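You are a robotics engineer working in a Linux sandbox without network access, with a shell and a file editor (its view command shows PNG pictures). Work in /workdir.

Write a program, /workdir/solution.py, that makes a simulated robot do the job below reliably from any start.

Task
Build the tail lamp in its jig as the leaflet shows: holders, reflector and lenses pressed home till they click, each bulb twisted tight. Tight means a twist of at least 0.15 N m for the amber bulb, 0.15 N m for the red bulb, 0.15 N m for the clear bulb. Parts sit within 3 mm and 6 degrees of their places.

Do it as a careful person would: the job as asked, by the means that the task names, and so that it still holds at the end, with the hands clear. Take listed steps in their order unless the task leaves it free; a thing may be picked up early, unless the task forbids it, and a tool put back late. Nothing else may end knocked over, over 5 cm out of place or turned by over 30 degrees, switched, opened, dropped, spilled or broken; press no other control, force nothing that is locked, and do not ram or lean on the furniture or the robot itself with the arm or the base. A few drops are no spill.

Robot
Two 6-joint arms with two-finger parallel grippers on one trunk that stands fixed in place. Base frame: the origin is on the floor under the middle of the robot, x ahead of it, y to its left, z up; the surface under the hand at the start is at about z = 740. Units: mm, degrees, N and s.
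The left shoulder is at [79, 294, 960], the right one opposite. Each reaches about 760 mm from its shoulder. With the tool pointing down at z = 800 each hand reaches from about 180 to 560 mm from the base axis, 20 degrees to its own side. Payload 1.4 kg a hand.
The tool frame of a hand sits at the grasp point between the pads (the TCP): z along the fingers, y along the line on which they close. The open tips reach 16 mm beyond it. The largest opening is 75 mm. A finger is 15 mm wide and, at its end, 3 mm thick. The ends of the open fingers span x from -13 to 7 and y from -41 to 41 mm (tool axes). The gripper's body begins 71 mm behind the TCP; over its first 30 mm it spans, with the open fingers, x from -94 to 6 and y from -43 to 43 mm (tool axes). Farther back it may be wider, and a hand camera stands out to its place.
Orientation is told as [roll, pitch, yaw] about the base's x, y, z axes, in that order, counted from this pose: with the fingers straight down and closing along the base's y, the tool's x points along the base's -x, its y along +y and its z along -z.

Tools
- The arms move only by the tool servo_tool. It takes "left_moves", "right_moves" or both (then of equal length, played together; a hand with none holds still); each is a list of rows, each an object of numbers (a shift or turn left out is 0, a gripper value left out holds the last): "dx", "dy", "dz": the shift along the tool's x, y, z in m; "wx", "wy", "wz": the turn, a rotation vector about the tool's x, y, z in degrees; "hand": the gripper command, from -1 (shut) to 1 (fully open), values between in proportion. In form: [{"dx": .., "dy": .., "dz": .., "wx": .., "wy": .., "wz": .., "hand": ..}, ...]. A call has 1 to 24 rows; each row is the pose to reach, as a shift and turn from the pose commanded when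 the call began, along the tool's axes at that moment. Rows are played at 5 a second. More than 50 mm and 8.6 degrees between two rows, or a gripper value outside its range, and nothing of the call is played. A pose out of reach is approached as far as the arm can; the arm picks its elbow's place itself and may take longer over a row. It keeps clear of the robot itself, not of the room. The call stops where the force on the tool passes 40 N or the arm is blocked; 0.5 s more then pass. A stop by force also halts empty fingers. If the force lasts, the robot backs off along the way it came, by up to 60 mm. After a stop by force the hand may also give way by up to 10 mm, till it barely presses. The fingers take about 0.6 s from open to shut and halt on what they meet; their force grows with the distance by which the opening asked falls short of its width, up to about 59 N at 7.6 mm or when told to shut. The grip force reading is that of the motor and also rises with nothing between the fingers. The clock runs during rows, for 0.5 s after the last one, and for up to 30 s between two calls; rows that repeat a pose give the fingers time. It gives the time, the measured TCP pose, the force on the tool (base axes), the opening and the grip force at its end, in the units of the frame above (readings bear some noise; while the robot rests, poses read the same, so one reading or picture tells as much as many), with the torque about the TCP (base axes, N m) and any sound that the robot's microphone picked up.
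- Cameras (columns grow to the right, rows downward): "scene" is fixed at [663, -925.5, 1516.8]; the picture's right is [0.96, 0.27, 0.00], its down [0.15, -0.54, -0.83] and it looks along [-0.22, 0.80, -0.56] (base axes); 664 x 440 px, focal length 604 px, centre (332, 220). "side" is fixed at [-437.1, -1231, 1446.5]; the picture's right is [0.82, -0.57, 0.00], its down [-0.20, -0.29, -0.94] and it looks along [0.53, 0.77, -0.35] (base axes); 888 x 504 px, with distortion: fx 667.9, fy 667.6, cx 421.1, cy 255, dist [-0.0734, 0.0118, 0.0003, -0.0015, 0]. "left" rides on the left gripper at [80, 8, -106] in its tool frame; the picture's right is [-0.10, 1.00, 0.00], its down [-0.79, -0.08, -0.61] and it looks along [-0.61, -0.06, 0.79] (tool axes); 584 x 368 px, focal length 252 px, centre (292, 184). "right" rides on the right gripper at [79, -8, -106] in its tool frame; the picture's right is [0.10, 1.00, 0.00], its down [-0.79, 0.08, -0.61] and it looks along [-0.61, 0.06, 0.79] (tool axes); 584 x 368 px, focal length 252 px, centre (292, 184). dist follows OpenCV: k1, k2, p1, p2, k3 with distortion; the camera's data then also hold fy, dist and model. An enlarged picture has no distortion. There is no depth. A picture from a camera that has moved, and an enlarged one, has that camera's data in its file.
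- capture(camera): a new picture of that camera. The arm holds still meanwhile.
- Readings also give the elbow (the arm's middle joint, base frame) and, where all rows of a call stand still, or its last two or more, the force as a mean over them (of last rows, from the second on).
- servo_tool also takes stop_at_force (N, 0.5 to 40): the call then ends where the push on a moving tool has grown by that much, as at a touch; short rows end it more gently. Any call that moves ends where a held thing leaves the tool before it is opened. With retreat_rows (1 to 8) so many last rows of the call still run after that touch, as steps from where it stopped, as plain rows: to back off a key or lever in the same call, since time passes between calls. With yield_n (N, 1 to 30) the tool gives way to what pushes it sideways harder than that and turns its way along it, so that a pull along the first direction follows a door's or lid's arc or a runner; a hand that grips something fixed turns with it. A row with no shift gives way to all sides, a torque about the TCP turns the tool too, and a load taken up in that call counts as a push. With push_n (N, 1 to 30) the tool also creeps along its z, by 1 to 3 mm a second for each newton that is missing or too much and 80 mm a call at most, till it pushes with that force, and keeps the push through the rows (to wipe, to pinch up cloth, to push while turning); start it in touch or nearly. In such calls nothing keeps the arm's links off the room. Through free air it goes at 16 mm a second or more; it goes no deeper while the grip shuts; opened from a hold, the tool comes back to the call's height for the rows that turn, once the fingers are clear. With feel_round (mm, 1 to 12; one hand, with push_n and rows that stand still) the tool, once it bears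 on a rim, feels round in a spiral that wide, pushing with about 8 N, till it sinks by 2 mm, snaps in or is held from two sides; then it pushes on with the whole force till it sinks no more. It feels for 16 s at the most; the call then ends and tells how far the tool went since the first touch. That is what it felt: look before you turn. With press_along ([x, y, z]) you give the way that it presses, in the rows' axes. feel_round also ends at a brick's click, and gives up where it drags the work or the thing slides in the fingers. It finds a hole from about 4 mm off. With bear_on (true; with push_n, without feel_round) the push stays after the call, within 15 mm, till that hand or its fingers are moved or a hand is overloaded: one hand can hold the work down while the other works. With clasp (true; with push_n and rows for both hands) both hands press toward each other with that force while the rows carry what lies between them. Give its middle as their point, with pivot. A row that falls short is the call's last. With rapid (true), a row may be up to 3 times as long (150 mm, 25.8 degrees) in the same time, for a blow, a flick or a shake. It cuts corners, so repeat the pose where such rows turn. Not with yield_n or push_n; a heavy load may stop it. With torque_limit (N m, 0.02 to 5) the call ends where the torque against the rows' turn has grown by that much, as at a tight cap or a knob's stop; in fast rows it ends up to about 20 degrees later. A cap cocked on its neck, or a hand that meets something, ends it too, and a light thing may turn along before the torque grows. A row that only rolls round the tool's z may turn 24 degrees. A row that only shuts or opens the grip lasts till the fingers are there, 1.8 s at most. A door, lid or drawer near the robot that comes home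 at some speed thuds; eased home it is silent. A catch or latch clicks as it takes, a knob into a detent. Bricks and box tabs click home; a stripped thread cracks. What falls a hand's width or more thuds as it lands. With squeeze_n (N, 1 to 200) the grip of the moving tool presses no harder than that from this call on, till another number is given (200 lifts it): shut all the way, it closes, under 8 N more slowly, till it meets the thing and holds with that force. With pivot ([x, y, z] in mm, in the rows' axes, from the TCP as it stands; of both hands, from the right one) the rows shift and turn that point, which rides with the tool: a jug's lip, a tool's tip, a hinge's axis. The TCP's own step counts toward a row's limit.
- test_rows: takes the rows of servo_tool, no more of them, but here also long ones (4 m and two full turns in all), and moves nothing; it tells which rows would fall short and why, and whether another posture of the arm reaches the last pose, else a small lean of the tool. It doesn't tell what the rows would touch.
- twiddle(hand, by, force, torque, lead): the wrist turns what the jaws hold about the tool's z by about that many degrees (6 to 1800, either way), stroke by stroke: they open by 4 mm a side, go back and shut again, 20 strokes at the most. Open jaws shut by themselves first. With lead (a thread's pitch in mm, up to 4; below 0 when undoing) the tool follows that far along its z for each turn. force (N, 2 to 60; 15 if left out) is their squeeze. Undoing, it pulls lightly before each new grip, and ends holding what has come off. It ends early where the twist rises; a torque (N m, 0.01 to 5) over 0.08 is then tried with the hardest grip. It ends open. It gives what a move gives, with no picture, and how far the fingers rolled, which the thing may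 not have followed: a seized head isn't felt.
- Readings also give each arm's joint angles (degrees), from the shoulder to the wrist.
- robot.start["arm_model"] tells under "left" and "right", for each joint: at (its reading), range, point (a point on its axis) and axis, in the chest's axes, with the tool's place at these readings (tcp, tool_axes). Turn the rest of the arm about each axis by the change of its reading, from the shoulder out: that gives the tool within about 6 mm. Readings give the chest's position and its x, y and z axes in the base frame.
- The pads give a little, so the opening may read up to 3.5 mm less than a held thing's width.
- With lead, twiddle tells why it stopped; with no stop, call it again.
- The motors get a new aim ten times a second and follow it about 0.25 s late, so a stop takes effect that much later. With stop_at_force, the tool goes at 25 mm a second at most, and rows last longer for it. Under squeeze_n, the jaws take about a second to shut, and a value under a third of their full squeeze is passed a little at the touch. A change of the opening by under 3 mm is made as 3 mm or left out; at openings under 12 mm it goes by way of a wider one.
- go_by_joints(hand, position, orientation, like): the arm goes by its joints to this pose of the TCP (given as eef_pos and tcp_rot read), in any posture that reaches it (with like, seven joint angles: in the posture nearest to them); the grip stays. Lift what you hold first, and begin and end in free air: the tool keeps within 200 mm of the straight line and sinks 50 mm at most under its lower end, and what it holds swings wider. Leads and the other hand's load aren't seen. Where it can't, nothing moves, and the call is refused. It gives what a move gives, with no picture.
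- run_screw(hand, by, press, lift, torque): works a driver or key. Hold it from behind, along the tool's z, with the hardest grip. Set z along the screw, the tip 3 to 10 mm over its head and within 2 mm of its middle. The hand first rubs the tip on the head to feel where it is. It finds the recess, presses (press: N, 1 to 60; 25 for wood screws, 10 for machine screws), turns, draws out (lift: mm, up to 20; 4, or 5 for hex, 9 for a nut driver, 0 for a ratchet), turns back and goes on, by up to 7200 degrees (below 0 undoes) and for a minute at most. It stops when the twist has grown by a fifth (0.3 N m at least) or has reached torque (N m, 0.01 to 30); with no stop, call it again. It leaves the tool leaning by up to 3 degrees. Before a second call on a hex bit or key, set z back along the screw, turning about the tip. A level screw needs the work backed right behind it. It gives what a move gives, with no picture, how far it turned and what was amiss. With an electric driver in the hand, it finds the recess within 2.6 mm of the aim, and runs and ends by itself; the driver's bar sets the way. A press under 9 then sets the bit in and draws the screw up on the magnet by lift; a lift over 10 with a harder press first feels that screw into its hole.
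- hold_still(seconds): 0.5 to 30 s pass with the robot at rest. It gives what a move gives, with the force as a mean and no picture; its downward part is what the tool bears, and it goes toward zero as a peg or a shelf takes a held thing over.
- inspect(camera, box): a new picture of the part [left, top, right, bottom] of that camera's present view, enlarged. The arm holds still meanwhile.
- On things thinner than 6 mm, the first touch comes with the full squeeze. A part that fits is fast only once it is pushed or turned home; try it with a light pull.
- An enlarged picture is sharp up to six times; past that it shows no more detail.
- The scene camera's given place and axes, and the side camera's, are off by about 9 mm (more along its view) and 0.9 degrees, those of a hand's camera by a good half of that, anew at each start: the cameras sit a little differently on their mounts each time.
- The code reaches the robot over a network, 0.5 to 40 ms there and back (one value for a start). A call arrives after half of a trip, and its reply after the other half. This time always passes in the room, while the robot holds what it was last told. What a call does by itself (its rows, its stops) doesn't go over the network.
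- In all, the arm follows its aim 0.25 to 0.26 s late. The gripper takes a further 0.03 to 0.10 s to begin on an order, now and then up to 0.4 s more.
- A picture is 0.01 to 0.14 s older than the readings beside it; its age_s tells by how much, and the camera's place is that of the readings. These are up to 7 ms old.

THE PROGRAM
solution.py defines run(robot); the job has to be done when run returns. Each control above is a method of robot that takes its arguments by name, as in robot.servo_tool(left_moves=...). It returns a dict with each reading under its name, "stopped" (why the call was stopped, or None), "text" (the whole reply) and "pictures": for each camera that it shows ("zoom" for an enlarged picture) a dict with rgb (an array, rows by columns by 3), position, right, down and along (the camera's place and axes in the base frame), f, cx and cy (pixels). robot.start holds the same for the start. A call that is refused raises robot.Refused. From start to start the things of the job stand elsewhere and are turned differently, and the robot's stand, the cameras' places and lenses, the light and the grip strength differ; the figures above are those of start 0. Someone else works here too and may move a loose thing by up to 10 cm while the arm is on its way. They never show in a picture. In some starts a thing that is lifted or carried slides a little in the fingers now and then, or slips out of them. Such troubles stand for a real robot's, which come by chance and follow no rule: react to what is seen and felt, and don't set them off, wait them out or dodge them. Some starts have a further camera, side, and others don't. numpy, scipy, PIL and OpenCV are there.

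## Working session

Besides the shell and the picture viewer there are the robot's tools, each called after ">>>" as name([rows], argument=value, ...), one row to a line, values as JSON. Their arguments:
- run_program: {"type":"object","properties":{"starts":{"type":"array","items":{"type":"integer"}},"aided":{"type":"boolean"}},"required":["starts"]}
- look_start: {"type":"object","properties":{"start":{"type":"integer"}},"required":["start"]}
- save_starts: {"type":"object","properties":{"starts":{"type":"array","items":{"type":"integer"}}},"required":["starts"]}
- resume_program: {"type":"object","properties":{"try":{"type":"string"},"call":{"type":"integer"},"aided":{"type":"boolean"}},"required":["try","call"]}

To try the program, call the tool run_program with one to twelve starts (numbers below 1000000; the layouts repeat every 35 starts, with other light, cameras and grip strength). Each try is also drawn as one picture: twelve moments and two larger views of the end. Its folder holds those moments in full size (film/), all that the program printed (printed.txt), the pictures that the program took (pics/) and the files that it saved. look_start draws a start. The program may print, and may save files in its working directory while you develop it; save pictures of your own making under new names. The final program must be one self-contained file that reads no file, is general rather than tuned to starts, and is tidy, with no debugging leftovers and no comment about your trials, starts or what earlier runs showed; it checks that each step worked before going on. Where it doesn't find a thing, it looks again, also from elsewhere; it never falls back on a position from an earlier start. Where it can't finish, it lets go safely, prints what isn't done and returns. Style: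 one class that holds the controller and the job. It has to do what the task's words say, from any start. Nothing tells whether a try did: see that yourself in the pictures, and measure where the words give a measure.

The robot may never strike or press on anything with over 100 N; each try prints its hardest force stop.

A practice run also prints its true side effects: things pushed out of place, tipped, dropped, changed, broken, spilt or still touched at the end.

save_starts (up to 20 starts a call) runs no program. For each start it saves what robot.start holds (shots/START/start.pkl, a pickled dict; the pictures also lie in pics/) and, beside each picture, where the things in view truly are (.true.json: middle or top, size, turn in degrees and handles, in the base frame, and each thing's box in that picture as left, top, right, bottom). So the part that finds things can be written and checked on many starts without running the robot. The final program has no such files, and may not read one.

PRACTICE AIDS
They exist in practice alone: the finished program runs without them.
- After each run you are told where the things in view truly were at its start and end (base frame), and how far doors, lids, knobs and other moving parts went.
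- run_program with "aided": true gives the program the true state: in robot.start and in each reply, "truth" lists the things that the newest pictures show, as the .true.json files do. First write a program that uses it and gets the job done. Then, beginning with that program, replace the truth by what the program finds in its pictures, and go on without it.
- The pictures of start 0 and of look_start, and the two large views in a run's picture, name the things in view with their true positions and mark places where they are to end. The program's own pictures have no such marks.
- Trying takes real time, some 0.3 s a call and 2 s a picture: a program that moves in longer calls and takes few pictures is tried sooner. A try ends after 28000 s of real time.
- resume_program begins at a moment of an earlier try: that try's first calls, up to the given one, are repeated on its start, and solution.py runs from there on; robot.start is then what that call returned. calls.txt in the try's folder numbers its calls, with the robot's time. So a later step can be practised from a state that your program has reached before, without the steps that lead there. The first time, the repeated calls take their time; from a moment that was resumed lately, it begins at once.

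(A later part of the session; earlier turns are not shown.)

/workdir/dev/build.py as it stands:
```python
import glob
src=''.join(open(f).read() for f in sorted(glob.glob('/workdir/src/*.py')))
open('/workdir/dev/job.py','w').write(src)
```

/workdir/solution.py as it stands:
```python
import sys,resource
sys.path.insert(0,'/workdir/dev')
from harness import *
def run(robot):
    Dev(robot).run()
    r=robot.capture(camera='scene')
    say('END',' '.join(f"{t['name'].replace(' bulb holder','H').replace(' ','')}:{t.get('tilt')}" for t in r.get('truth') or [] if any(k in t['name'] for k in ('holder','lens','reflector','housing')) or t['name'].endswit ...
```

>>> run_program(starts=[1013,1018,3018,3019,3020,3021,3022,3023], aided=true)

```text
start 1013: the program ran to its end; ended at 737 s after 549 calls; force stops 0; side effects: none; picture: runs/071_start1013/film.png
truly, at the start (base frame, mm): tail lamp housing middle [291.0, 170.0, 752.0], turned -95.0 degrees; green bulb holder middle [291.0, -65.0, 755.0], turned 88.0 degrees; blue bulb holder middle [519.0, -194.0, 755.0], turned -102.0 degrees; yellow bulb holder middle [244.0, -185.0, 755.0], turned -64.0 degrees; amber bulb middle [268.0, -311.0, 751.0], turned 160.0 degrees; red bulb middle [375.0, -309.0, 751.0], turned 118.0 degrees; clear bulb middle [444.0, 41.0, 759.0], turned 166.0 degrees; red reflector middle [563.0, -20.0, 747.0], turned -74.0 degrees; amber lens middle [572.0, 90.0, 768.0], turned -83.0 degrees; red lens middle [524.0, 259.0, 768.0], turned 68.0 degrees; clear lens middle [677.0, 328.0, 768.0], turned 48.0 degrees; bulb board middle [388.0, -215.0, 751.0], turned -90.0 degrees; orange lead middle [277.0, -505.0, 743.0]; white lead middle [365.0, -505.0, 743.0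]
truly, at the end (base frame, mm): tail lamp housing middle [449.0, 50.0, 760.0], turned -90.0 degrees; green bulb holder middle [449.0, 136.0, 769.0], turned 79.0 degrees; blue bulb holder middle [449.0, 74.0, 769.0], turned -122.0 degrees; yellow bulb holder middle [448.0, 12.0, 769.0], turned 173.0 degrees; amber bulb middle [449.0, 136.0, 792.0], turned 130.0 degrees; red bulb middle [449.0, 74.0, 792.0], turned 90.0 degrees; clear bulb middle [449.0, 11.0, 792.0], turned 79.0 degrees; red reflector middle [448.0, -44.0, 773.0], turned -90.0 degrees; amber lens middle [449.0, 136.0, 795.0], turned 180.0 degrees; red lens middle [449.0, 74.0, 795.0], turned 0.0 degrees; clear lens middle [448.0, 12.0, 795.0], turned 0.0 degrees; bulb board middle [388.0, -215.0, 751.0], turned -90.0 degrees; orange lead middle [277.0, -505.0, 743.0]; white lead middle [365.0, -505.0, 743.0]; green lead middle [453.0, -505.0, 743.0]; orange plug middle [256.0, -603.0, 747.0], turned -180.0 degrees
The tail lamp is built.

start 1018: the program ran to its end; ended at 1448 s after 1091 calls; force stops 4, the hardest at 40 N; side effects: none; picture: runs/071_start1018/film.png
truly, at the start (base frame, mm): tail lamp housing middle [339.0, 69.0, 752.0], turned 99.0 degrees; green bulb holder middle [273.0, -183.0, 755.0], turned 47.0 degrees; blue bulb holder middle [486.0, -95.0, 763.0], turned -174.0 degrees; yellow bulb holder middle [307.0, -372.0, 755.0], turned -9.0 degrees; amber bulb middle [619.0, -267.0, 751.0], turned -56.0 degrees; red bulb middle [631.0, -166.0, 751.0], turned 61.0 degrees; clear bulb middle [472.0, -195.0, 751.0], turned -104.0 degrees; red reflector middle [343.0, -143.0, 747.0], turned -104.0 degrees; amber lens middle [606.0, 172.0,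 768.0], turned 12.0 degrees; red lens middle [702.0, 230.0, 768.0], turned 128.0 degrees; clear lens middle [412.0, 293.0, 768.0], turned 43.0 degrees; orange lead middle [327.0, -555.0, 743.0]; white lead middle [415.0, -555.0, 743.0]; orange plug middle [306.0, -653.0, 747.0], turned -180.0 degrees; orange plug middle [348.0, -653.0, 747.0], turned 180.0 degrees; bulb board middle [447.0, -313.0, 751.0], turned -78.0 degrees
truly, at the end (base frame, mm): tail lamp housing middle [499.0, 1.0, 760.0], turned -90.0 degrees; green bulb holder middle [499.0, 86.0, 769.0], turned -37.0 degrees; blue bulb holder middle [499.0, 25.0, 769.0], turned -40.0 degrees; yellow bulb holder middle [499.0, -37.0, 769.0], turned -47.0 degrees; amber bulb middle [499.0, 86.0, 792.0], turned 66.0 degrees; red bulb middle [499.0, 25.0, 792.0], turned 41.0 degrees; clear bulb middle [499.0, -38.0, 792.0], turned 39.0 degrees; red reflector middle [499.0, -93.0, 773.0], turned -90.0 degrees; amber lens middle [499.0, 87.0, 795.0], turned 0.0 degrees; red lens middle [499.0, 25.0, 795.0], turned -1.0 degrees; clear lens middle [412.0, 293.0, 768.0], turned 43.0 degrees; bulb board middle [447.0, -313.0, 751.0], turned -78.0 degrees; orange lead middle [327.0, -555.0, 743.0]; white lead middle [415.0, -555.0, 743.0]; orange plug middle [306.0, -653.0, 747.0], turned -180.0 degrees; green lead middle [503.0, -555.0, 743.0]
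Not done: red lens, clear lens

start 3018: the program ran to its end; ended at 763 s after 561 calls; force stops 0; side effects: none; picture: runs/071_start3018/film.png
truly, at the start (base frame, mm): tail lamp housing middle [308.0, -39.0, 752.0], turned -86.0 degrees; green bulb holder middle [428.0, -106.0, 755.0], turned -32.0 degrees; blue bulb holder middle [545.0, -14.0, 763.0], turned 93.0 degrees; yellow bulb holder middle [440.0, -464.0, 755.0], turned 12.0 degrees; amber bulb middle [583.0, -216.0, 751.0], turned 113.0 degrees; red bulb middle [430.0, -286.0, 761.0], turned -10.0 degrees; clear bulb middle [455.0, -234.0, 751.0], turned -81.0 degrees; red reflector middle [313.0, -244.0, 747.0], turned 22.0 degrees; amber lens middle [459.0, 341.0, 768.0], turned -79.0 degrees; red lens middle [387.0, 138.0, 768.0], turned 150.0 degrees; clear lens middle [616.0, 319.0, 768.0], turned -140.0 degrees; orange lead middle [327.0, -605.0, 743.0]; white lead middle [415.0, -605.0, 743.0]; bulb board middle [449.0, -325.0, 751.0], turned -90.0 degrees; orange plug middle [306.0, -703.0, 747.0], turned -180.0 degrees; orange plug middle [348.0, -703.0, 747.0], turned 180.0 degrees
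truly, at the end (base frame, mm): tail lamp housing middle [500.0, -49.0, 760.0], turned -90.0 degrees; green bulb holder middle [500.0, 37.0, 769.0], turned -113.0 degrees; blue bulb holder middle [500.0, -25.0, 769.0], turned -131.0 degrees; yellow bulb holder middle [500.0, -87.0, 769.0], turned -41.0 degrees; amber bulb middle [500.0, 37.0, 792.0], turned 60.0 degrees; red bulb middle [500.0, -25.0, 792.0], turned -168.0 degrees; clear bulb middle [500.0, -87.0, 792.0], turned 165.0 degrees; red reflector middle [499.0, -143.0, 773.0], turned 90.0 degrees; amber lens middle [500.0, 37.0, 795.0], turned 90.0 degrees; red lens middle [500.0, -25.0, 795.0], turned 179.0 degrees; clear lens middle [500.0, -87.0, 795.0], turned -90.0 degrees; bulb board middle [449.0, -325.0, 751.0], turned -90.0 degrees; orange lead middle [327.0, -605.0, 743.0]; white lead middle [415.0, -605.0, 743.0]; green lead middle [503.0, -605.0, 743.0]
The tail lamp is built.

start 3019: the program ran to its end; ended at 654 s after 502 calls; force stops 0; side effects: none; picture: runs/071_start3019/film.png
truly, at the start (base frame, mm): tail lamp housing middle [314.0, 110.0, 752.0], turned -92.0 degrees; green bulb holder middle [298.0, -117.0, 755.0], turned 45.0 degrees; blue bulb holder middle [544.0, 11.0, 755.0], turned -150.0 degrees; yellow bulb holder middle [480.0, -109.0, 755.0], turned -134.0 degrees; amber bulb middle [475.0, -198.0, 754.0], turned 123.0 degrees; red bulb middle [441.0, -5.0, 759.0], turned -138.0 degrees; clear bulb middle [325.0, -409.0, 751.0], turned -21.0 degrees; red reflector middle [572.0, -78.0, 747.0], turned -77.0 degrees; amber lens middle [562.0, 163.0, 768.0], turned -89.0 degrees; red lens middle [528.0, 276.0, 768.0], turned 109.0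 degrees; clear lens middle [281.0, 342.0, 768.0], turned -137.0 degrees; orange lead middle [277.0, -505.0, 743.0]; white lead middle [365.0, -505.0, 743.0]; orange plug middle [256.0, -603.0, 747.0], turned -180.0 degrees; orange plug middle [298.0, -603.0, 747.0], turned 180.0 degrees; white plug middle [344.0, -603.0, 747.0], turned -180.0 degrees
truly, at the end (base frame, mm): tail lamp housing middle [450.0, 50.0, 760.0], turned -90.0 degrees; green bulb holder middle [450.0, 136.0, 769.0], turned -89.0 degrees; blue bulb holder middle [450.0, 74.0, 769.0], turned 169.0 degrees; yellow bulb holder middle [450.0, 12.0, 769.0], turned -6.0 degrees; amber bulb middle [450.0, 136.0, 792.0], turned 3.0 degrees; red bulb middle [450.0, 74.0, 792.0], turned 129.0 degrees; clear bulb middle [450.0, 12.0, 792.0], turned -20.0 degrees; red reflector middle [450.0, -44.0, 773.0], turned -90.0 degrees; amber lens middle [450.0, 136.0, 795.0], turned 89.0 degrees; red lens middle [450.0, 74.0, 795.0], turned 90.0 degrees; clear lens middle [450.0, 12.0, 795.0], turned -180.0 degrees; bulb board middle [391.0, -257.0, 751.0], turned -109.0 degrees; orange lead middle [277.0, -505.0, 743.0]; white lead middle [365.0, -505.0, 743.0]; green lead middle [453.0, -505.0, 743.0]; orange plug middle [256.0, -603.0, 747.0], turned -180.0 degrees
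The tail lamp is built.

start 3020: the program ran to its end; ended at 735 s after 527 calls; force stops 0; side effects: none; picture: runs/071_start3020/film.png
truly, at the start (base frame, mm): tail lamp housing middle [251.0, 72.0, 752.0], turned -75.0 degrees; green bulb holder middle [511.0, -115.0, 755.0], turned 170.0 degrees; blue bulb holder middle [405.0, -35.0, 763.0], turned 148.0 degrees; yellow bulb holder middle [244.0, -153.0, 755.0], turned 36.0 degrees; amber bulb middle [470.0, -195.0, 751.0], turned 25.0 degrees; red bulb middle [415.0, -128.0, 759.0], turned 23.0 degrees; clear bulb middle [224.0, -356.0, 751.0], turned 56.0 degrees; red reflector middle [502.0, -51.0, 747.0], turned 118.0 degrees; amber lens middle [312.0, 286.0, 768.0], turned 112.0 degrees; red lens middle [567.0, 133.0, 768.0], turned 26.0 degrees; clear lens middle [470.0, 315.0, 768.0], turned -16.0 degrees; bulb board middle [349.0, -325.0, 751.0], turned -90.0 degrees; tail lamp leaflet middle [689.0, -140.0, 873.0], turned -97.0 degrees
truly, at the end (base frame, mm): tail lamp housing middle [400.0, -51.0, 760.0], turned -90.0 degrees; green bulb holder middle [399.0, 35.0, 769.0], turned -177.0 degrees; blue bulb holder middle [400.0, -27.0, 769.0], turned -8.0 degrees; yellow bulb holder middle [400.0, -89.0, 769.0], turned -109.0 degrees; amber bulb middle [399.0, 35.0, 793.0], turned -38.0 degrees; red bulb middle [399.0, -27.0, 793.0], turned 110.0 degrees; clear bulb middle [400.0, -89.0, 792.0], turned 79.0 degrees; red reflector middle [400.0, -145.0, 773.0], turned 90.0 degrees; amber lens middle [400.0, 35.0, 795.0], turned 0.0 degrees; red lens middle [400.0, -27.0, 795.0], turned 0.0 degrees; clear lens middle [400.0, -89.0, 795.0], turned -90.0 degrees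; bulb board middle [349.0, -325.0, 751.0], turned -90.0 degrees; orange lead middle [227.0, -605.0, 743.0]; white lead middle [315.0, -605.0, 743.0]; green lead middle [403.0, -605.0, 743.0]; purple lead middle [491.0, -605.0, 743.0]
The tail lamp is built.

start 3021: the program ran to its end; ended at 634 s after 476 calls; force stops 0; side effects: none; picture: runs/071_start3021/film.png
truly, at the start (base frame, mm): tail lamp housing middle [259.0, -28.0, 752.0], turned -92.0 degrees; green bulb holder middle [307.0, -360.0, 765.0], turned 78.0 degrees; blue bulb holder middle [563.0, -151.0, 755.0], turned -151.0 degrees; yellow bulb holder middle [478.0, -190.0, 755.0], turned 107.0 degrees; amber bulb middle [268.0, -236.0, 751.0], turned -103.0 degrees; red bulb middle [346.0, 0.0, 751.0], turned -122.0 degrees; clear bulb middle [373.0, -410.0, 751.0], turned 96.0 degrees; red reflector middle [340.0, -98.0, 747.0], turned -124.0 degrees; amber lens middle [390.0, 285.0, 768.0], turned -163.0 degrees; red lens middle [483.0, 218.0, 768.0], turned -78.0 degrees; clear lens middle [270.0, 290.0, 768.0], turned 160.0 degrees; bulb board middle [401.0, -309.0, 751.0], turned -93.0 degrees; tail lamp leaflet middle [674.0, 111.0, 873.0], turned -87.0 degrees; white lead middle [365.0, -555.0, 743.0]; orange lead middle [277.0, -555.0, 743.0]; green lead middle [453.0, -555.0, 743.0]
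truly, at the end (base frame, mm): tail lamp housing middle [450.0, 1.0, 760.0], turned -90.0 degrees; green bulb holder middle [450.0, 87.0, 769.0], turned 48.0 degrees; blue bulb holder middle [450.0, 25.0, 769.0], turned 63.0 degrees; yellow bulb holder middle [450.0, -37.0, 769.0], turned -16.0 degrees; amber bulb middle [450.0, 87.0, 792.0], turned 128.0 degrees; red bulb middle [450.0, 25.0, 792.0], turned 70.0 degrees; clear bulb middle [450.0, -37.0, 792.0], turned -58.0 degrees; red reflector middle [450.0, -93.0, 773.0], turned -90.0 degrees; amber lens middle [450.0, 87.0, 795.0], turned 90.0 degrees; red lens middle [450.0, 25.0, 795.0], turned -180.0 degrees; clear lens middle [450.0, -37.0, 795.0], turned -180.0 degrees; bulb board middle [401.0, -309.0, 751.0], turned -93.0 degrees; orange lead middle [277.0, -555.0, 743.0]; white lead middle [365.0, -555.0, 743.0]; green lead middle [453.0, -555.0, 743.0]; orange plug middle [256.0, -653.0, 747.0], turned -180.0 degrees
The tail lamp is built.

start 3022: the program ran to its end; ended at 803 s after 564 calls; force stops 0; side effects: none; picture: runs/071_start3022/film.png
truly, at the start (base frame, mm): tail lamp housing middle [541.0, 90.0, 752.0], turned 92.0 degrees; green bulb holder middle [321.0, -140.0, 755.0], turned 179.0 degrees; blue bulb holder middle [260.0, -117.0, 755.0], turned -31.0 degrees; yellow bulb holder middle [214.0, -243.0, 755.0], turned 88.0 degrees; amber bulb middle [430.0, -402.0, 751.0], turned -118.0 degrees; red bulb middle [278.0, -359.0, 751.0], turned -64.0 degrees; clear bulb middle [517.0, -177.0, 751.0], turned 119.0 degrees; red reflector middle [317.0, -63.0, 747.0], turned -171.0 degrees; amber lens middle [333.0, 351.0, 768.0], turned 124.0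 degrees; red lens middle [505.0, 282.0, 768.0], turned 93.0 degrees; clear lens middle [299.0, 64.0, 768.0], turned 61.0 degrees; bulb board middle [354.0, -244.0, 751.0], turned -86.0 degrees; tail lamp leaflet middle [715.0, 15.0, 873.0], turned -86.0 degrees
truly, at the end (base frame, mm): tail lamp housing middle [450.0, 1.0, 760.0], turned -90.0 degrees; green bulb holder middle [450.0, 87.0, 769.0], turned 139.0 degrees; blue bulb holder middle [450.0, 25.0, 769.0], turned 178.0 degrees; yellow bulb holder middle [450.0, -37.0, 769.0], turned 21.0 degrees; amber bulb middle [450.0, 86.0, 792.0], turned 119.0 degrees; red bulb middle [450.0, 25.0, 792.0], turned 107.0 degrees; clear bulb middle [450.0, -37.0, 792.0], turned 75.0 degrees; red reflector middle [450.0, -93.0, 773.0], turned 90.0 degrees; amber lens middle [450.0, 87.0, 795.0], turned 90.0 degrees; red lens middle [450.0, 25.0, 795.0], turned 90.0 degrees; clear lens middle [450.0, -37.0, 795.0], turned 1.0 degrees; bulb board middle [354.0, -244.0, 751.0], turned -86.0 degrees; orange lead middle [277.0, -555.0, 743.0]; white lead middle [366.0, -555.0, 743.0]; green lead middle [454.0, -555.0, 743.0]; orange plug middle [256.0, -653.0, 747.0], turned -180.0 degrees
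The tail lamp is built.

start 3023: the program ran to its end; ended at 945 s after 687 calls; force stops 0; side effects: none; picture: runs/071_start3023/film.png
truly, at the start (base frame, mm): tail lamp housing middle [391.0, 165.0, 752.0], turned 118.0 degrees; green bulb holder middle [524.0, 82.0, 763.0], turned 42.0 degrees; blue bulb holder middle [648.0, -144.0, 755.0], turned -26.0 degrees; yellow bulb holder middle [593.0, -34.0, 763.0], turned 14.0 degrees; amber bulb middle [358.0, -209.0, 751.0], turned 163.0 degrees; red bulb middle [458.0, -197.0, 761.0], turned -38.0 degrees; clear bulb middle [573.0, -76.0, 751.0], turned 10.0 degrees; red reflector middle [369.0, -18.0, 747.0], turned 113.0 degrees; amber lens middle [530.0, 340.0, 768.0], turned -151.0 degrees; red lens middle [732.0, 329.0, 768.0], turned 60.0 degrees; clear lens middle [509.0, 486.0, 768.0], turned 45.0 degrees; orange lead middle [377.0, -455.0, 743.0]; orange plug middle [356.0, -553.0, 747.0], turned -180.0 degrees; orange plug middle [398.0, -553.0, 747.0], turned 180.0 degrees; white lead middle [465.0, -455.0, 743.0]; white plug middle [444.0, -553.0, 747.0], turned -180.0 degrees
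truly, at the end (base frame, mm): tail lamp housing middle [550.0, 101.0, 760.0], turned -90.0 degrees; green bulb holder middle [550.0, 187.0, 769.0], turned 58.0 degrees; blue bulb holder middle [550.0, 125.0, 769.0], turned -23.0 degrees; yellow bulb holder middle [550.0, 63.0, 769.0], turned -25.0 degrees; amber bulb middle [549.0, 187.0, 792.0], turned 161.0 degrees; red bulb middle [550.0, 125.0, 792.0], turned 115.0 degrees; clear bulb middle [550.0, 62.0, 793.0], turned 164.0 degrees; red reflector middle [550.0, 7.0, 773.0], turned 90.0 degrees; amber lens middle [550.0, 187.0, 795.0], turned -1.0 degrees; red lens middle [550.0, 125.0, 795.0], turned -91.0 degrees; clear lens middle [550.0, 63.0, 795.0], turned -90.0 degrees; orange lead middle [377.0, -455.0, 743.0]; bulb board middle [468.0, -203.0, 751.0], turned -80.0 degrees; white lead middle [465.0, -455.0, 743.0]; orange plug middle [356.0, -553.0, 747.0], turned -180.0 degrees; orange plug middle [398.0, -553.0, 747.0], turned 180.0 degrees
The tail lamp is built.
```

```bash
cd /workdir; cp dev/fallback_070.py solution.py; dev/sm.sh 071; grep -n "^= \|POP\|pop\|snap" runs/071_start1018/log.txt | awk -F: '$1>0' | grep -n "install amber lens" ; grep "^= " runs/071_start1018/log.txt | sed -n '/install amber lens/,$p' | cut -c1-110 | head -70
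```

```text
== 071_start1013 The tail lamp is built.
pick housing! #89; STOP #176; pick blue holder! #176 
== 071_start1018 Not done: red lens, clear lens
pick housing! #90; plan red bulb right lean-126 cost49.1; lineup None; insert red lens x7; insert red lens! #490; install red lens! #490; sight_seated housing! #513; sight_seated housing! #516; sight_seated housing! #519; check_housing ! #519; locate red lens! #627; install red lens! #627; push_home red lens True #647; lineup None; insert red lens! #665; reseat red lens! #665; install red lens! #665; sight_seated housing! #685; sight_seated housing! #688; sight_seated housing! #691; check_housing ! #691; locate red lens! #798; install red lens! #798; push_home red lens True #819; lineup None; insert red lens! #835; reseat red lens! #835; install red lens! #835 ...
== 071_start3018 The tail lamp is built.
insert reflector x3; SLID clear lens [-21.5  -0.2 -16.4  -0.7   8.1   0. ] #520 
== 071_start3019 The tail lamp is built.
 
== 071_start3020 The tail lamp is built.
plan red bulb right lean0 cost25.7; plan red bulb right lean0 cost25.2; SLID amber bulb [ -0.1  -2.8   0.1 -19.6  -3.7 -16.2] #234 
== 071_start3021 The tail lamp is built.
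pick blue holder! #132; plan red bulb right lean-60 cost29.0; STOP #441; pick clear lens! #441 
== 071_start3022 The tail lamp is built.
insert red lens x4; SLID clear lens [-5.1  0.1 -2.1 -0.6  6.1 -0.1] #545 
== 071_start3023 The tail lamp is built.
insert housing x3; insert yellow holder x7; plan amber bulb right lean-54 cost38.1; SLID clear bulb [ 0.  -0.9  1.  -0.  -2.3 13. ] #369; insert reflector x4; insert amber lens x5; SLID red lens [-5.7 -0.   3.   0.6 -3.6  0.5] #543; insert clear lens x4; insert clear lens! #624; install clear lens! #624; pick clear lens! #648 
87:559:= install amber lens -> True #425 t587
= install amber lens -> True #425 t587
= left_standing red lens -> False #425 t587
= locate red lens -> True #428 t590
= pick red lens -> True #436 t605
= insert red lens -> False #490 t678
= install red lens -> False #490 t678
= set_down red lens -> None #499 t690
= set_down red lens -> None #510 t701
= sight_seated housing -> None #513 t705
= sight_seated housing -> None #516 t707
= sight_seated housing -> None #519 t712
= check_housing  -> False #519 t712
= left_standing housing -> False #519 t712
= clear_jig  -> True #519 t712
= search housing -> True #543 t736
= locate housing -> True #548 t744
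= pick housing -> True #555 t758
= insert housing -> True #568 t775
= sight_seated housing -> [-0.6  0.6  0.6  0.8 -0.1 -0.1] #571 t779
= check_housing  -> True #571 t779
= install housing -> True #571 t779
= left_standing red lens -> False #571 t779
= search red lens -> True #593 t801
= search red lens -> True #617 t825
= locate red lens -> False #627 t840
= install red lens -> False #627 t840
= sight_seated housing -> [-0.6  0.6  0.5  0.7 -0.  -0.1] #630 t843
= check_housing  -> True #630 t843
= sight_seated red lens -> [-0.4  0.   0.1  1.2 -0.4 89.7] #633 t844
= left_standing red lens -> True #633 t844
= push_home red lens -> True #647 t864
= overhead red lens -> ('right', -24, 0, np.float64(2.6)) #647 t864
= sight_seated red lens -> [-0.2  0.1  0.3  0.8  0.9 89.6] #652 t872
= insert red lens -> False #665 t896
= reseat red lens -> False #665 t896
= install red lens -> False #665 t896
= set_down red lens -> None #674 t911
= set_down red lens -> None #682 t921
= sight_seated housing -> None #685 t924
= sight_seated housing -> None #688 t926
= sight_seated housing -> None #691 t932
= check_housing  -> False #691 t932
= left_standing housing -> False #691 t932
= clear_jig  -> True #691 t932
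= search housing -> True #713 t951
= locate housing -> True #718 t962
= pick housing -> True #725 t975
= insert housing -> True #739 t997
= sight_seated housing -> [-0.7  0.7  0.6  0.8 -0.   0.2] #742 t1003
= check_housing  -> True #742 t1003
= install housing -> True #742 t1003
= left_standing red lens -> False #742 t1003
= search red lens -> True #764 t1023
= search red lens -> True #788 t1048
= locate red lens -> False #798 t1062
= install red lens -> False #798 t1062
= sight_seated housing -> [-0.7  0.8  0.5  0.8 -0.   0.2] #801 t1066
= check_housing  -> True #801 t1066
= sight_seated red lens -> [-0.4  0.   0.1  1.3 -0.4 89.9] #804 t1067
= left_standing red lens -> True #804 t1067
= push_home red lens -> True #819 t1088
= overhead red lens -> ('right', -24, 0, np.float64(2.6)) #819 t1088
= sight_seated red lens -> [-0.1 -0.   0.2  0.5  0.9 89.6] #824 t1097
= insert red lens -> False #835 t1118
= reseat red lens -> False #835 t1118
= install red lens -> False #835 t1118
= set_down red lens -> None #845 t1134
= set_down red lens -> None #855 t1147
= sight_seated housing -> None #858 t1150
= sight_seated housing -> None #861 t1153
```

```bash
cd /workdir; sed -n '/= pick red lens -> True #436/,/= set_down red lens -> None #499/p' runs/071_start1018/log.txt | grep -v "^ refit" | cut -c1-230; echo; sed -n '/= pick red lens -> True #436/,/= set_down red lens -> None #499/p' runs/071_start1018/log.txt | grep  "^ refit" | cut -c1-150 | tail -12
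```

```text
= pick red lens -> True #436 t605
  #438 t606 l24  at[691.5 227.2 813.7] F[ 1.7 -0.8  0. ] M-0.05 w55.7 g15 stops so far: 1, the hardest at 40 N | stopped in row 3 (left hand): the force on the tool passed its limit at 40 N (the readings are from after the stop); 
  #440 t612 l24  at[615.7 215.1 901.3] F[ 2.9 -1.7  0. ] M0.01 w55.7 g14 stops so far: 1, the hardest at 40 N
  #441 t617 l24  at[488.1  43.4 883.9] F[-1.7  0.3 -0.1] M-0.05 w55.7 g14 stops so far: 1, the hardest at 40 N
  #442 t619 l7  at[501.9  34.4 876.7] F[-2.3  0.9 -0.8] M-0.01 w55.7 g15 stops so far: 1, the hardest at 40 N
  #443 t620 l1 sque50.0 at[502.6  34.6 876.6] F[-1.9  2.1 -1.3] M0.0 w55.2 g48 stops so far: 1, the hardest at 40 N
 lineup red lens est[ 2.4  7.7 74. ] tilt1 err[ 0.4  3.7 -0.2] ttilt3 #444
  #445 t622 l2 stop12 at[500.1  25.2 876.1] F[-1.2  0.2  0.5] M0.02 w55.2 g48 stops so far: 1, the hardest at 40 N
  #446 t625 l6 stop12 at[499.9  24.2 815.9] F[ 0.  -0.6  1.3] M0.0 w55.2 g48 stops so far: 1, the hardest at 40 N
  #447 t626 l2 stop12 at[500.2  26.9 814.4] F[-1.   0.3  0.5] M-0.02 w55.2 g49 stops so far: 1, the hardest at 40 N
 lineup red lens est[-0.2 -7.6 12. ] tilt2 err[ 0.9 -1.6 -0.2] ttilt0 #448
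  #449 t628 l3  at[501.5  26.1 875.5] F[-0.5  0.1 -1.4] M-0.01 w55.2 g48 stops so far: 1, the hardest at 40 N
  #450 t628 l2 stop12 at[498.2  34.8 875. ] F[-0.6  0.3 -2.1] M-0.02 w55.2 g49 stops so far: 1, the hardest at 40 N
  #451 t632 l6 stop12 at[500.5  34.5 816. ] F[-0.2 -0.1  0.1] M-0.02 w55.2 g48 stops so far: 1, the hardest at 40 N
 lineup red lens est[ 0.5  0.6 11.8] tilt1 err[ 1.6 -1.4 -2.4] ttilt1 #452
  #453 t633 l2 stop12 at[499.3  35.1 810.7] F[-1.2  0.6  0.3] M0.02 w55.2 g48 stops so far: 1, the hardest at 40 N
  #454 t635 l4 stop10 at[499.7  32.7 803.5] F[-1.3  0.8  4.6] M0.01 w55.2 g49 stops so far: 1, the hardest at 40 N
 lower left4.2 red lens
  #455 t636 l2  at[498.8  33.1 802.3] F[-0.1 -0.8  7.5] M-0.01 w55.2 g49 stops so far: 1, the hardest at 40 N
  #456 t636 l2  at[497.8  33.  800.1] F[-2.3  2.3 14.3] M0.0 w55.2 g48 stops so far: 1, the hardest at 40 N
  #457 t637 l2  at[496.5  33.3 798.7] F[-2.7  2.3 19.3] M0.05 w55.2 g49 stops so far: 1, the hardest at 40 N
  #458 t638 l2  at[495.1  33.8 796.7] F[-1.9  2.5 23.8] M0.09 w55.2 g49 stops so far: 1, the hardest at 40 N
  #459 t639 l2  at[493.3  34.1 792.2] F[-1.3  2.5 25.8] M0.07 w55.2 g49 stops so far: 1, the hardest at 40 N
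  #460 t643 l4 stop12 at[499.4  35.2 813.3] F[ 1.  -1.2 -3.6] M0.03 w55.2 g49 heard: snap | stops so far: 1, the hardest at 40 N
 lineup red lens est[-1.7  3.5  8.6] tilt1 err[-1.6  4.5  6.4] ttilt2 #461
  #462 t644 l2 stop12 at[498.1  33.6 812.3] F[-0.4  0.5 -0.8] M0.0 w55.2 g49 stops so far: 1, the hardest at 40 N
  #463 t645 l2 stop12 at[499.3  31.5 812.8] F[-2.9  1.1 -1.5] M-0.17 w55.2 g48 stops so far: 1, the hardest at 40 N
  #464 t647 l4 stop10 at[500.2  27.6 805.9] F[-2.1  4.5  4. ] M-0.31 w55.2 g48 stops so far: 1, the hardest at 40 N
 lower left5.7 red lens
  #465 t648 l2  at[499.6  29.  805.3] F[-2.2  0.8  2.2] M-0.07 w55.2 g49 stops so far: 1, the hardest at 40 N
  #466 t648 l2  at[498.3  30.4 800.6] F[-0.8  3.1 12.7] M-0.17 w55.2 g48 stops so far: 1, the hardest at 40 N
  #467 t649 l2  at[498.1  30.6 798.6] F[-2.4  5.5 20.8] M-0.19 w55.2 g49 stops so far: 1, the hardest at 40 N
  #468 t650 l2  at[496.9  31.5 796.7] F[-4.4  5.2 25.5] M-0.11 w55.2 g49 stops so far: 1, the hardest at 40 N
  #469 t654 l4 stop12 at[500.2  30.7 813.7] F[ 0.4 -0.6 -3.6] M0.0 w55.2 g49 stops so far: 1, the hardest at 40 N
 lineup red lens est[-0.5  0.2  7.7] tilt1 err[-0.4  1.2  6.5] ttilt2 #470
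  #471 t655 l2 stop12 at[500.5  33.5 814.6] F[ 1.1 -1.4 -3. ] M-0.08 w55.2 g48 stops so far: 1, the hardest at 40 N
  #472 t656 l4 stop10 at[500.5  32.  805.4] F[-1.7 -0.4 -1.6] M-0.09 w55.2 g48 stops so far: 1, the hardest at 40 N
 lower left3.2 red lens
  #473 t657 l2  at[499.7  32.7 804.6] F[-1.  -0.4  0.6] M0.07 w55.2 g48 stops so far: 1, the hardest at 40 N
  #474 t658 l2  at[499.5  33.5 800.8] F[-1.   0.7  6.8] M0.06 w55.2 g49 stops so far: 1, the hardest at 40 N
  #475 t659 l2  at[498.6  33.5 798.8] F[-2.1  1.8 15.7] M0.12 w55.2 g48 stops so far: 1, the hardest at 40 N
  #476 t660 l2  at[498.4  34.  797.7] F[-3.2  1.6 21.1] M0.14 w55.2 g49 stops so far: 1, the hardest at 40 N
  #477 t661 l2  at[495.3  34.  795. ] F[-3.3  2.3 23.9] M0.06 w55.2 g48 stops so far: 1, the hardest at 40 N
  #478 t664 l4 stop12 at[500.7  31.7 817.1] F[ 0.3  0.  -3.4] M-0.03 w55.2 g48 stops so far: 1, the hardest at 40 N
 lineup red lens est[ 0.6 -1.8 12.2] tilt1 err[ 0.6 -0.8 11. ] ttilt1 #479
  #480 t666 l2 stop12 at[499.9  30.8 815.7] F[-2.  -0.2 -2.3] M-0.06 w55.2 g49 stops so far: 1, the hardest at 40 N
  #481 t667 l4 stop10 at[499.5  28.7 805.5] F[0.8 2.  0. ] M-0.06 w55.2 g48 stops so far: 1, the hardest at 40 N
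 lower left4.5 red lens
  #482 t668 l2  at[498.7  30.  804.9] F[-0.7  0.1  0.5] M0.13 w55.2 g49 stops so far: 1, the hardest at 40 N
  #483 t669 l2  at[497.7  30.5 800.7] F[-1.   2.1  5.5] M-0.1 w55.2 g49 stops so far: 1, the hardest at 40 N
  #484 t670 l2  at[496.8  30.8 799.1] F[ 0.1  2.8 15.6] M-0.05 w55.2 g49 stops so far: 1, the hardest at 40 N
  #485 t671 l2  at[496.1  31.5 797.9] F[ 0.6  0.7 21.3] M-0.17 w55.2 g49 stops so far: 1, the hardest at 40 N
  #486 t672 l2  at[494.3  32.4 796.2] F[-0.9  1.4 23.3] M-0.18 w55.2 g49 stops so far: 1, the hardest at 40 N
  #487 t676 l4 stop12 at[499.4  32.7 819.5] F[-0.4 -0.3 -4. ] M-0.02 w55.2 g49 stops so far: 1, the hardest at 40 N
 lineup None
  #490 t678 l3  at[503.4  32.8 892.1] F[ 0.5 -1.5 -4.6] M0.0 w55.2 g49 stops so far: 1, the hardest at 40 N
= insert red lens -> False #490 t678
= install red lens -> False #490 t678
 plan red lens left lean-48 cost12.5 final=False skew0 to[348.7   7.6 782.2]
  #492 t681 l9  at[350.9   9.6 841.2] F[ 2.4 -1.8 -3.1] M-0.03 w55.2 g49 stops so far: 1, the hardest at 40 N
  #494 t684 l5 stop12 at[349.4   1.2 795.8] F[0.9 2.4 6.2] M-0.1 w55.2 g48 stops so far: 1, the hardest at 40 N
  #495 t685 l2 stop12 at[350.3   2.3 796.3] F[ 0.7 -0.5  3.3] M0.05 w55.2 g49 stops so far: 1, the hardest at 40 N
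  #496 t686 l2 stop12 at[349.6   2.6 795.4] F[-0.1 -0.1  8.4] M0.13 w55.2 g49 stops so far: 1, the hardest at 40 N
  #497 t687 l5 stop7 at[350.3  -0.8 796.4] F[0.2 0.  1.3] M-0.01 w55.2 g48 stops so far: 1, the hardest at 40 N | stopped in row 3 (left hand): FORCE
  #498 t688 l6 stop7 at[350.1  -1.3 796.1] F[-0.2  1.6  5.6] M-0.08 w55.2 g48 stops so far: 1, the hardest at 40 N | stopped in row 3 (left hand): FORCE
 lower left20.5 red lens
  #499 t690 l3  at[349.    0.3 851.9] F[ 0.5  0.5 -3.7] M-0.03 w55.2 g48 stops so far: 1, the hardest at 40 N
= set_down red lens -> None #499 t690

 refit red lens q0.19 found1.00 col0.19 n28 d[-0.1 -0.  -0.1] rot[-0.5 -0.1 -0. ] #452 true[499.0, 27.0, 808.0] tilt1 mine[500.5  28.1 806. ]
 refit jig q0.79 found0.94 col0.84 n130 d[-1.3  1.2  0.8] rot[-0.6 -2.1 -0.7] #452 
 refit red lens q0.00 found1.00 col0.00 n27 d[-0.   0.1  0.4] rot[0.1 0.5 0. ] #461 true[498.0, 28.0, 803.0] tilt2 mine[499.5  28.4 803.8]
 refit jig q0.33 found0.54 col0.61 n129 d[-0.   0.4  1.2] rot[-0.6 -0.1 -0.1] #461 
 refit red lens q0.00 found1.00 col0.00 n27 d[-0. -0. -0.] rot[-0.1  0.  -0. ] #470 true[499.0, 24.0, 803.0] tilt2 mine[500.2  24.  803.6]
 refit jig q0.38 found0.59 col0.65 n112 d[-0.4 -1.1  2.2] rot[-0.6 -0.7  0.1] #470 
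 refit red lens q0.00 found0.96 col0.00 n28 d[-0.   0.   0.1] rot[-0.1  0.2 -0. ] #479 true[500.0, 25.0, 807.0] tilt1 mine[501.3  24.9 807.4]
 refit jig q0.00 found0.76 col0.00 n98 d[-0.5  2.3  1. ] rot[ 0.1 -0.1 -0.5] #479 
 refit red lens q0.00 found1.00 col0.00 n28 d[-0.  -0.  -0.1] rot[-0.1 -0.1  0. ] #488 true[497.0, 25.0, 809.0] tilt1 mine[499.5  25.8 809.6]
 refit jig q0.25 found0.40 col0.63 n134 d[ 1.4 -2.2  0. ] rot[ 0.3 -0.6  0.1] #488 
 refit jig q0.22 found0.37 col0.60 n135 d[ 1.6  0.3 -0.5] rot[ 0.2 -0.1  0.3] #489 
 refit red lens q0.00 found0.69 col0.00 n108 d[ 0.1  1.9 -0.6] rot[ 0.2  0.6 -0.2] #493 true[351.0, 3.0, 830.0] tilt2 mine[351.3   4.9 830.4]
```

```bash
cd /workdir; for f in runs/0[3-7]*/log.txt; do awk -v f=$f '/heard:.*snap/ && /stop12/ {print f": "substr($0,1,110)}' $f; done | head -20; echo; grep -h "lineup\|lower left\|^= insert\|heard" runs/071_start3023/log.txt | cut -c1-120 | sed -n '1,200p' | awk '/insert blue holder/{p=1} p' | head -34; cat dev/res.sh dev/res.py; ls runs/071_start1018/st | tr '\n' ' '
```

```text
runs/042_start63/log.txt:   #564 t771 l4 stop12 at[549.7  33.7 819.6] F[ 1.9 -3.  -3.6] M0.05 w55.2 g46 heard: snap
runs/044_start46/log.txt:   #422 t573 l2 stop12 at[445.8  29.4 815. ] F[0.  1.9 1.5] M0.0 w55.2 g55 heard: snap | stops so far: 1, the h
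runs/044_start58/log.txt:   #769 t1034 l4 stop12 at[551.   38.2 817.2] F[ 1.3 -1.1 -1.4] M0.0 w55.2 g55 heard: snap
runs/071_start1018/log.txt:   #460 t643 l4 stop12 at[499.4  35.2 813.3] F[ 1.  -1.2 -3.6] M0.03 w55.2 g49 heard: snap | stops so far: 1, t

= insert blue holder -> True #198 t272
 lower left1.8 None
 lineup yellow holder est[-4.   6.3 38.4] tilt1 err[-3.1  4.3  2.7] ttilt2 #216
 lineup yellow holder est[-0.  -0.4 20.3] tilt1 err[-3.2  4.6  2.6] ttilt0 #219
 lower left15.9 yellow holder
 lineup yellow holder est[-3.3  0.5 16.2] tilt1 err[-3.4  3.5  3.5] ttilt2 #224
 lower left14.4 yellow holder
 lineup yellow holder est[-0.5  0.2 17.2] tilt1 err[-3.7  4.2  3.5] ttilt1 #229
 lower left14.4 yellow holder
 lineup yellow holder est[-1.3  0.6 16.5] tilt1 err[-3.4  4.6  2.8] ttilt1 #234
 lower left16.3 yellow holder
 lineup yellow holder est[ 1.1 -2.7 15.7] tilt1 err[-4.   4.3  3. ] ttilt0 #239
 lower left14.0 yellow holder
 lineup yellow holder est[ 0.8 -0.8 16. ] tilt1 err[-3.4  3.2  3.3] ttilt1 #245
 lower left6.1 yellow holder
  #250 t329 l2  at[547.5  61.  787.9] F[ 0.3  0.2 15.6] M0.06 w24.1 g52 heard: snap
= insert yellow holder -> True #253 t333
 lower left0.5 None
 lineup amber bulb est[-0.7  2.9 45.2] tilt1 err[ 0.5 -1.1 -2. ] ttilt1 #272
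 lineup amber bulb est[ 1.1  0.3 18.1] tilt1 err[ 1.4  0.3 -1.1] ttilt1 #275
 lower left2.5 amber bulb
= insert amber bulb -> True #279 t370
 lower left0.7 None
 lower left2.2 None
 lineup red bulb est[ 2.4 -1.4 41. ] tilt1 err[ 1.5 -0.4 -1.3] ttilt1 #317
 lineup red bulb est[-0.1  0.5 19.8] tilt1 err[ 1.   0.5 -1.5] ttilt2 #320
 lower left2.0 red bulb
= insert red bulb -> True #324 t431
 lower left-2.7 None
 lower left-1.5 None
 lower left2.1 clear bulb
 lower left0.5 None
 lineup clear bulb est[-1.8  0.  43.3] tilt1 err[-5.   0.  -0.9] ttilt0 #390
 lineup clear bulb est[ 1.3  2.9 17.5] tilt2 err[-1.9 -0.1 -0.8] ttilt2 #393
#!/bin/bash
python3 /workdir/dev/build.py; sed "s/RUN/$1/;s/CALL/$2/" /workdir/dev/res.py > /workdir/solution.py
import sys
sys.path.insert(0,'/workdir/dev')
from harness import *
def run(robot):
    j=resumed(robot,'/workdir/runs/RUN/st/CALL.pkl'); Dev.survey=lambda s:True; j.run()
1038.pkl 119.pkl 152.pkl 183.pkl 212.pkl 259.pkl 323.pkl 367.pkl 394.pkl 425.pkl 519.pkl 571.pkl 630.pkl 64.pkl 691.pkl 742.pkl 801.pkl 864.pkl 913.pkl 973.pkl 
```

```bash
cd /workdir; for p in "042_start63 564" "044_start46 422" "044_start58 769"; do set -- $p; echo "== $1"; grep -v "^ refit" runs/$1/log.txt | grep -B7 -A5 "^  #$2 " | cut -c1-125; tail -n1 runs/$1/printed.txt; done; echo; echo "calls with a snap, by kind:"; cat runs/0[4-7]*/log.txt | grep "heard:.*snap" | awk '{k=$3; sub(/[0-9]+$/,"",k); o=($4 ~ /^at/)?"":$4; print o}' | sort | uniq -c; cat runs/0[4-7]*/log.txt | grep -o "heard: [a-z, ]*" | sort | uniq -c
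```

```text
== 042_start63
  #557 t761 l2  at[548.6  34.3 811.5] F[-0.7 -0.3 12.7] M-0.06 w55.2 g45 
  #558 t762 l2  at[547.4  33.  809.8] F[ 0.2  0.4 16.6] M-0.17 w55.2 g45 
  #559 t763 l2  at[545.1  33.2 807.1] F[ 1.2  0.7 22. ] M-0.18 w55.2 g45 
  #560 t764 l2  at[544.4  33.9 805.6] F[ 0.2  2.5 26.7] M-0.14 w55.2 g46 
  #561 t765 l2  at[543.7  34.2 801.7] F[-2.6  2.8 25.5] M-0.13 w55.2 g45 heard: pop
  #562 t766 l2  at[542.4  34.9 798.2] F[ 1.3  2.8 30.8] M-0.1 w55.2 g46 
  #563 t767 l2  at[542.2  35.7 795.9] F[-1.   6.2 38.7] M-0.01 w55.2 g46 
  #564 t771 l4 stop12 at[549.7  33.7 819.6] F[ 1.9 -3.  -3.6] M0.05 w55.2 g46 heard: snap
  #566 t773 l3  at[550.2  33.7 849.2] F[ 1.4 -1.7 -2.7] M0.04 w55.2 g46 
  #568 t775 l4 stop12 at[549.1  33.9 823.9] F[-0.1 -0.9  1.1] M0.04 w55.2 g45 
  #569 t776 l2 stop12 at[549.6  34.1 818.1] F[-3.  -1.2  0.7] M0.09 w55.2 g46 
 lineup red lens est[1.3 2.6 9.6] tilt1 err[ 0.3  1.6 -5.6] ttilt11 #569
  #570 t777 l2 stop12 at[548.6  33.2 816.4] F[-0.6 -1.6  1.5] M0.07 w55.2 g46 
The tail lamp is built.
== 044_start46
  #415 t566 l2  at[447.   29.3 814.8] F[-0.9  2.2 12.5] M-0.05 w55.2 g56 
  #416 t567 l2  at[446.5  29.  814.1] F[ 1.2  1.7 20. ] M-0.08 w55.2 g55 
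  #417 t568 l2  at[446.5  28.8 813.5] F[-1.9  3.2 21.9] M-0.03 w55.2 g55 
  #418 t569 l2  at[445.3  30.  812. ] F[-0.3  2.6 25.1] M-0.04 w55.2 g55 
  #419 t570 l2  at[444.   31.1 809.2] F[-1.7  5.4 27.3] M-0.03 w55.2 g55 
  #420 t571 l2  at[442.6  32.5 805. ] F[ 0.3  4.5 30.5] M0.01 w55.2 g55 
  #421 t572 l2  at[446.6  31.6 812.7] F[ 1.4 -0.1 13. ] M0.04 w55.2 g55 heard: pop | stops so far: 1, the hardest at 42 N | s
  #422 t573 l2 stop12 at[445.8  29.4 815. ] F[0.  1.9 1.5] M0.0 w55.2 g55 heard: snap | stops so far: 1, the hardest at 42 N
  #423 t574 l2 stop12 at[444.2  28.9 821.9] F[-0.5  0.5 -1.6] M0.03 w55.2 g55 stops so far: 1, the hardest at 42 N
  #424 t576 l8  at[446.3  29.3 890.8] F[-1.6  0.9 -1.5] M0.0 w55.2 g55 stops so far: 1, the hardest at 42 N
= insert red lens -> False #424 t576
= install red lens -> False #424 t576
 plan red lens left lean-12 cost6.0 final=False skew0 to[295.    3.1 785.5]
The tail lamp is built.
== 044_start58
 lower left9.0 red lens
  #763 t1026 l2  at[551.5  37.3 810.2] F[ 0.6  1.2 14.4] M0.13 w55.2 g55 
  #764 t1026 l2  at[551.2  37.2 808.6] F[-3.5  3.4 17. ] M0.03 w55.2 g55 
  #765 t1027 l2  at[549.8  37.8 806.5] F[-0.4  3.  22.8] M0.14 w55.2 g55 
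  #766 t1028 l2  at[548.5  37.9 804. ] F[-3.7  5.6 25.2] M0.1 w55.2 g55 
  #767 t1029 l2  at[546.2  38.5 798.8] F[-1.9  3.6 27.4] M0.04 w55.2 g55 
  #768 t1030 l2  at[545.5  39.  796. ] F[-3.4  6.  33.5] M0.2 w55.2 g55 heard: pop
  #769 t1034 l4 stop12 at[551.   38.2 817.2] F[ 1.3 -1.1 -1.4] M0.0 w55.2 g55 heard: snap
  #770 t1037 l11  at[548.9  40.2 890.5] F[-3.6  0.8 -1.1] M0.0 w55.2 g54 
= insert red lens -> False #770 t1037
= install red lens -> False #770 t1037
 plan red lens left lean-36 cost14.2 final=False skew0 to[376.4 -44.4 783.6]
  #772 t1042 l24  at[374.3 -43.7 842.2] F[-0.8  0.2  0.1] M-0.02 w55.2 g54 
The tail lamp is built.

calls with a snap, by kind:
    570 
      8 stop10
      4 stop12
      4 heard: pop
      1 heard: pop 
    559 heard: snap
     23 heard: snap 
      1 heard: thud 
```

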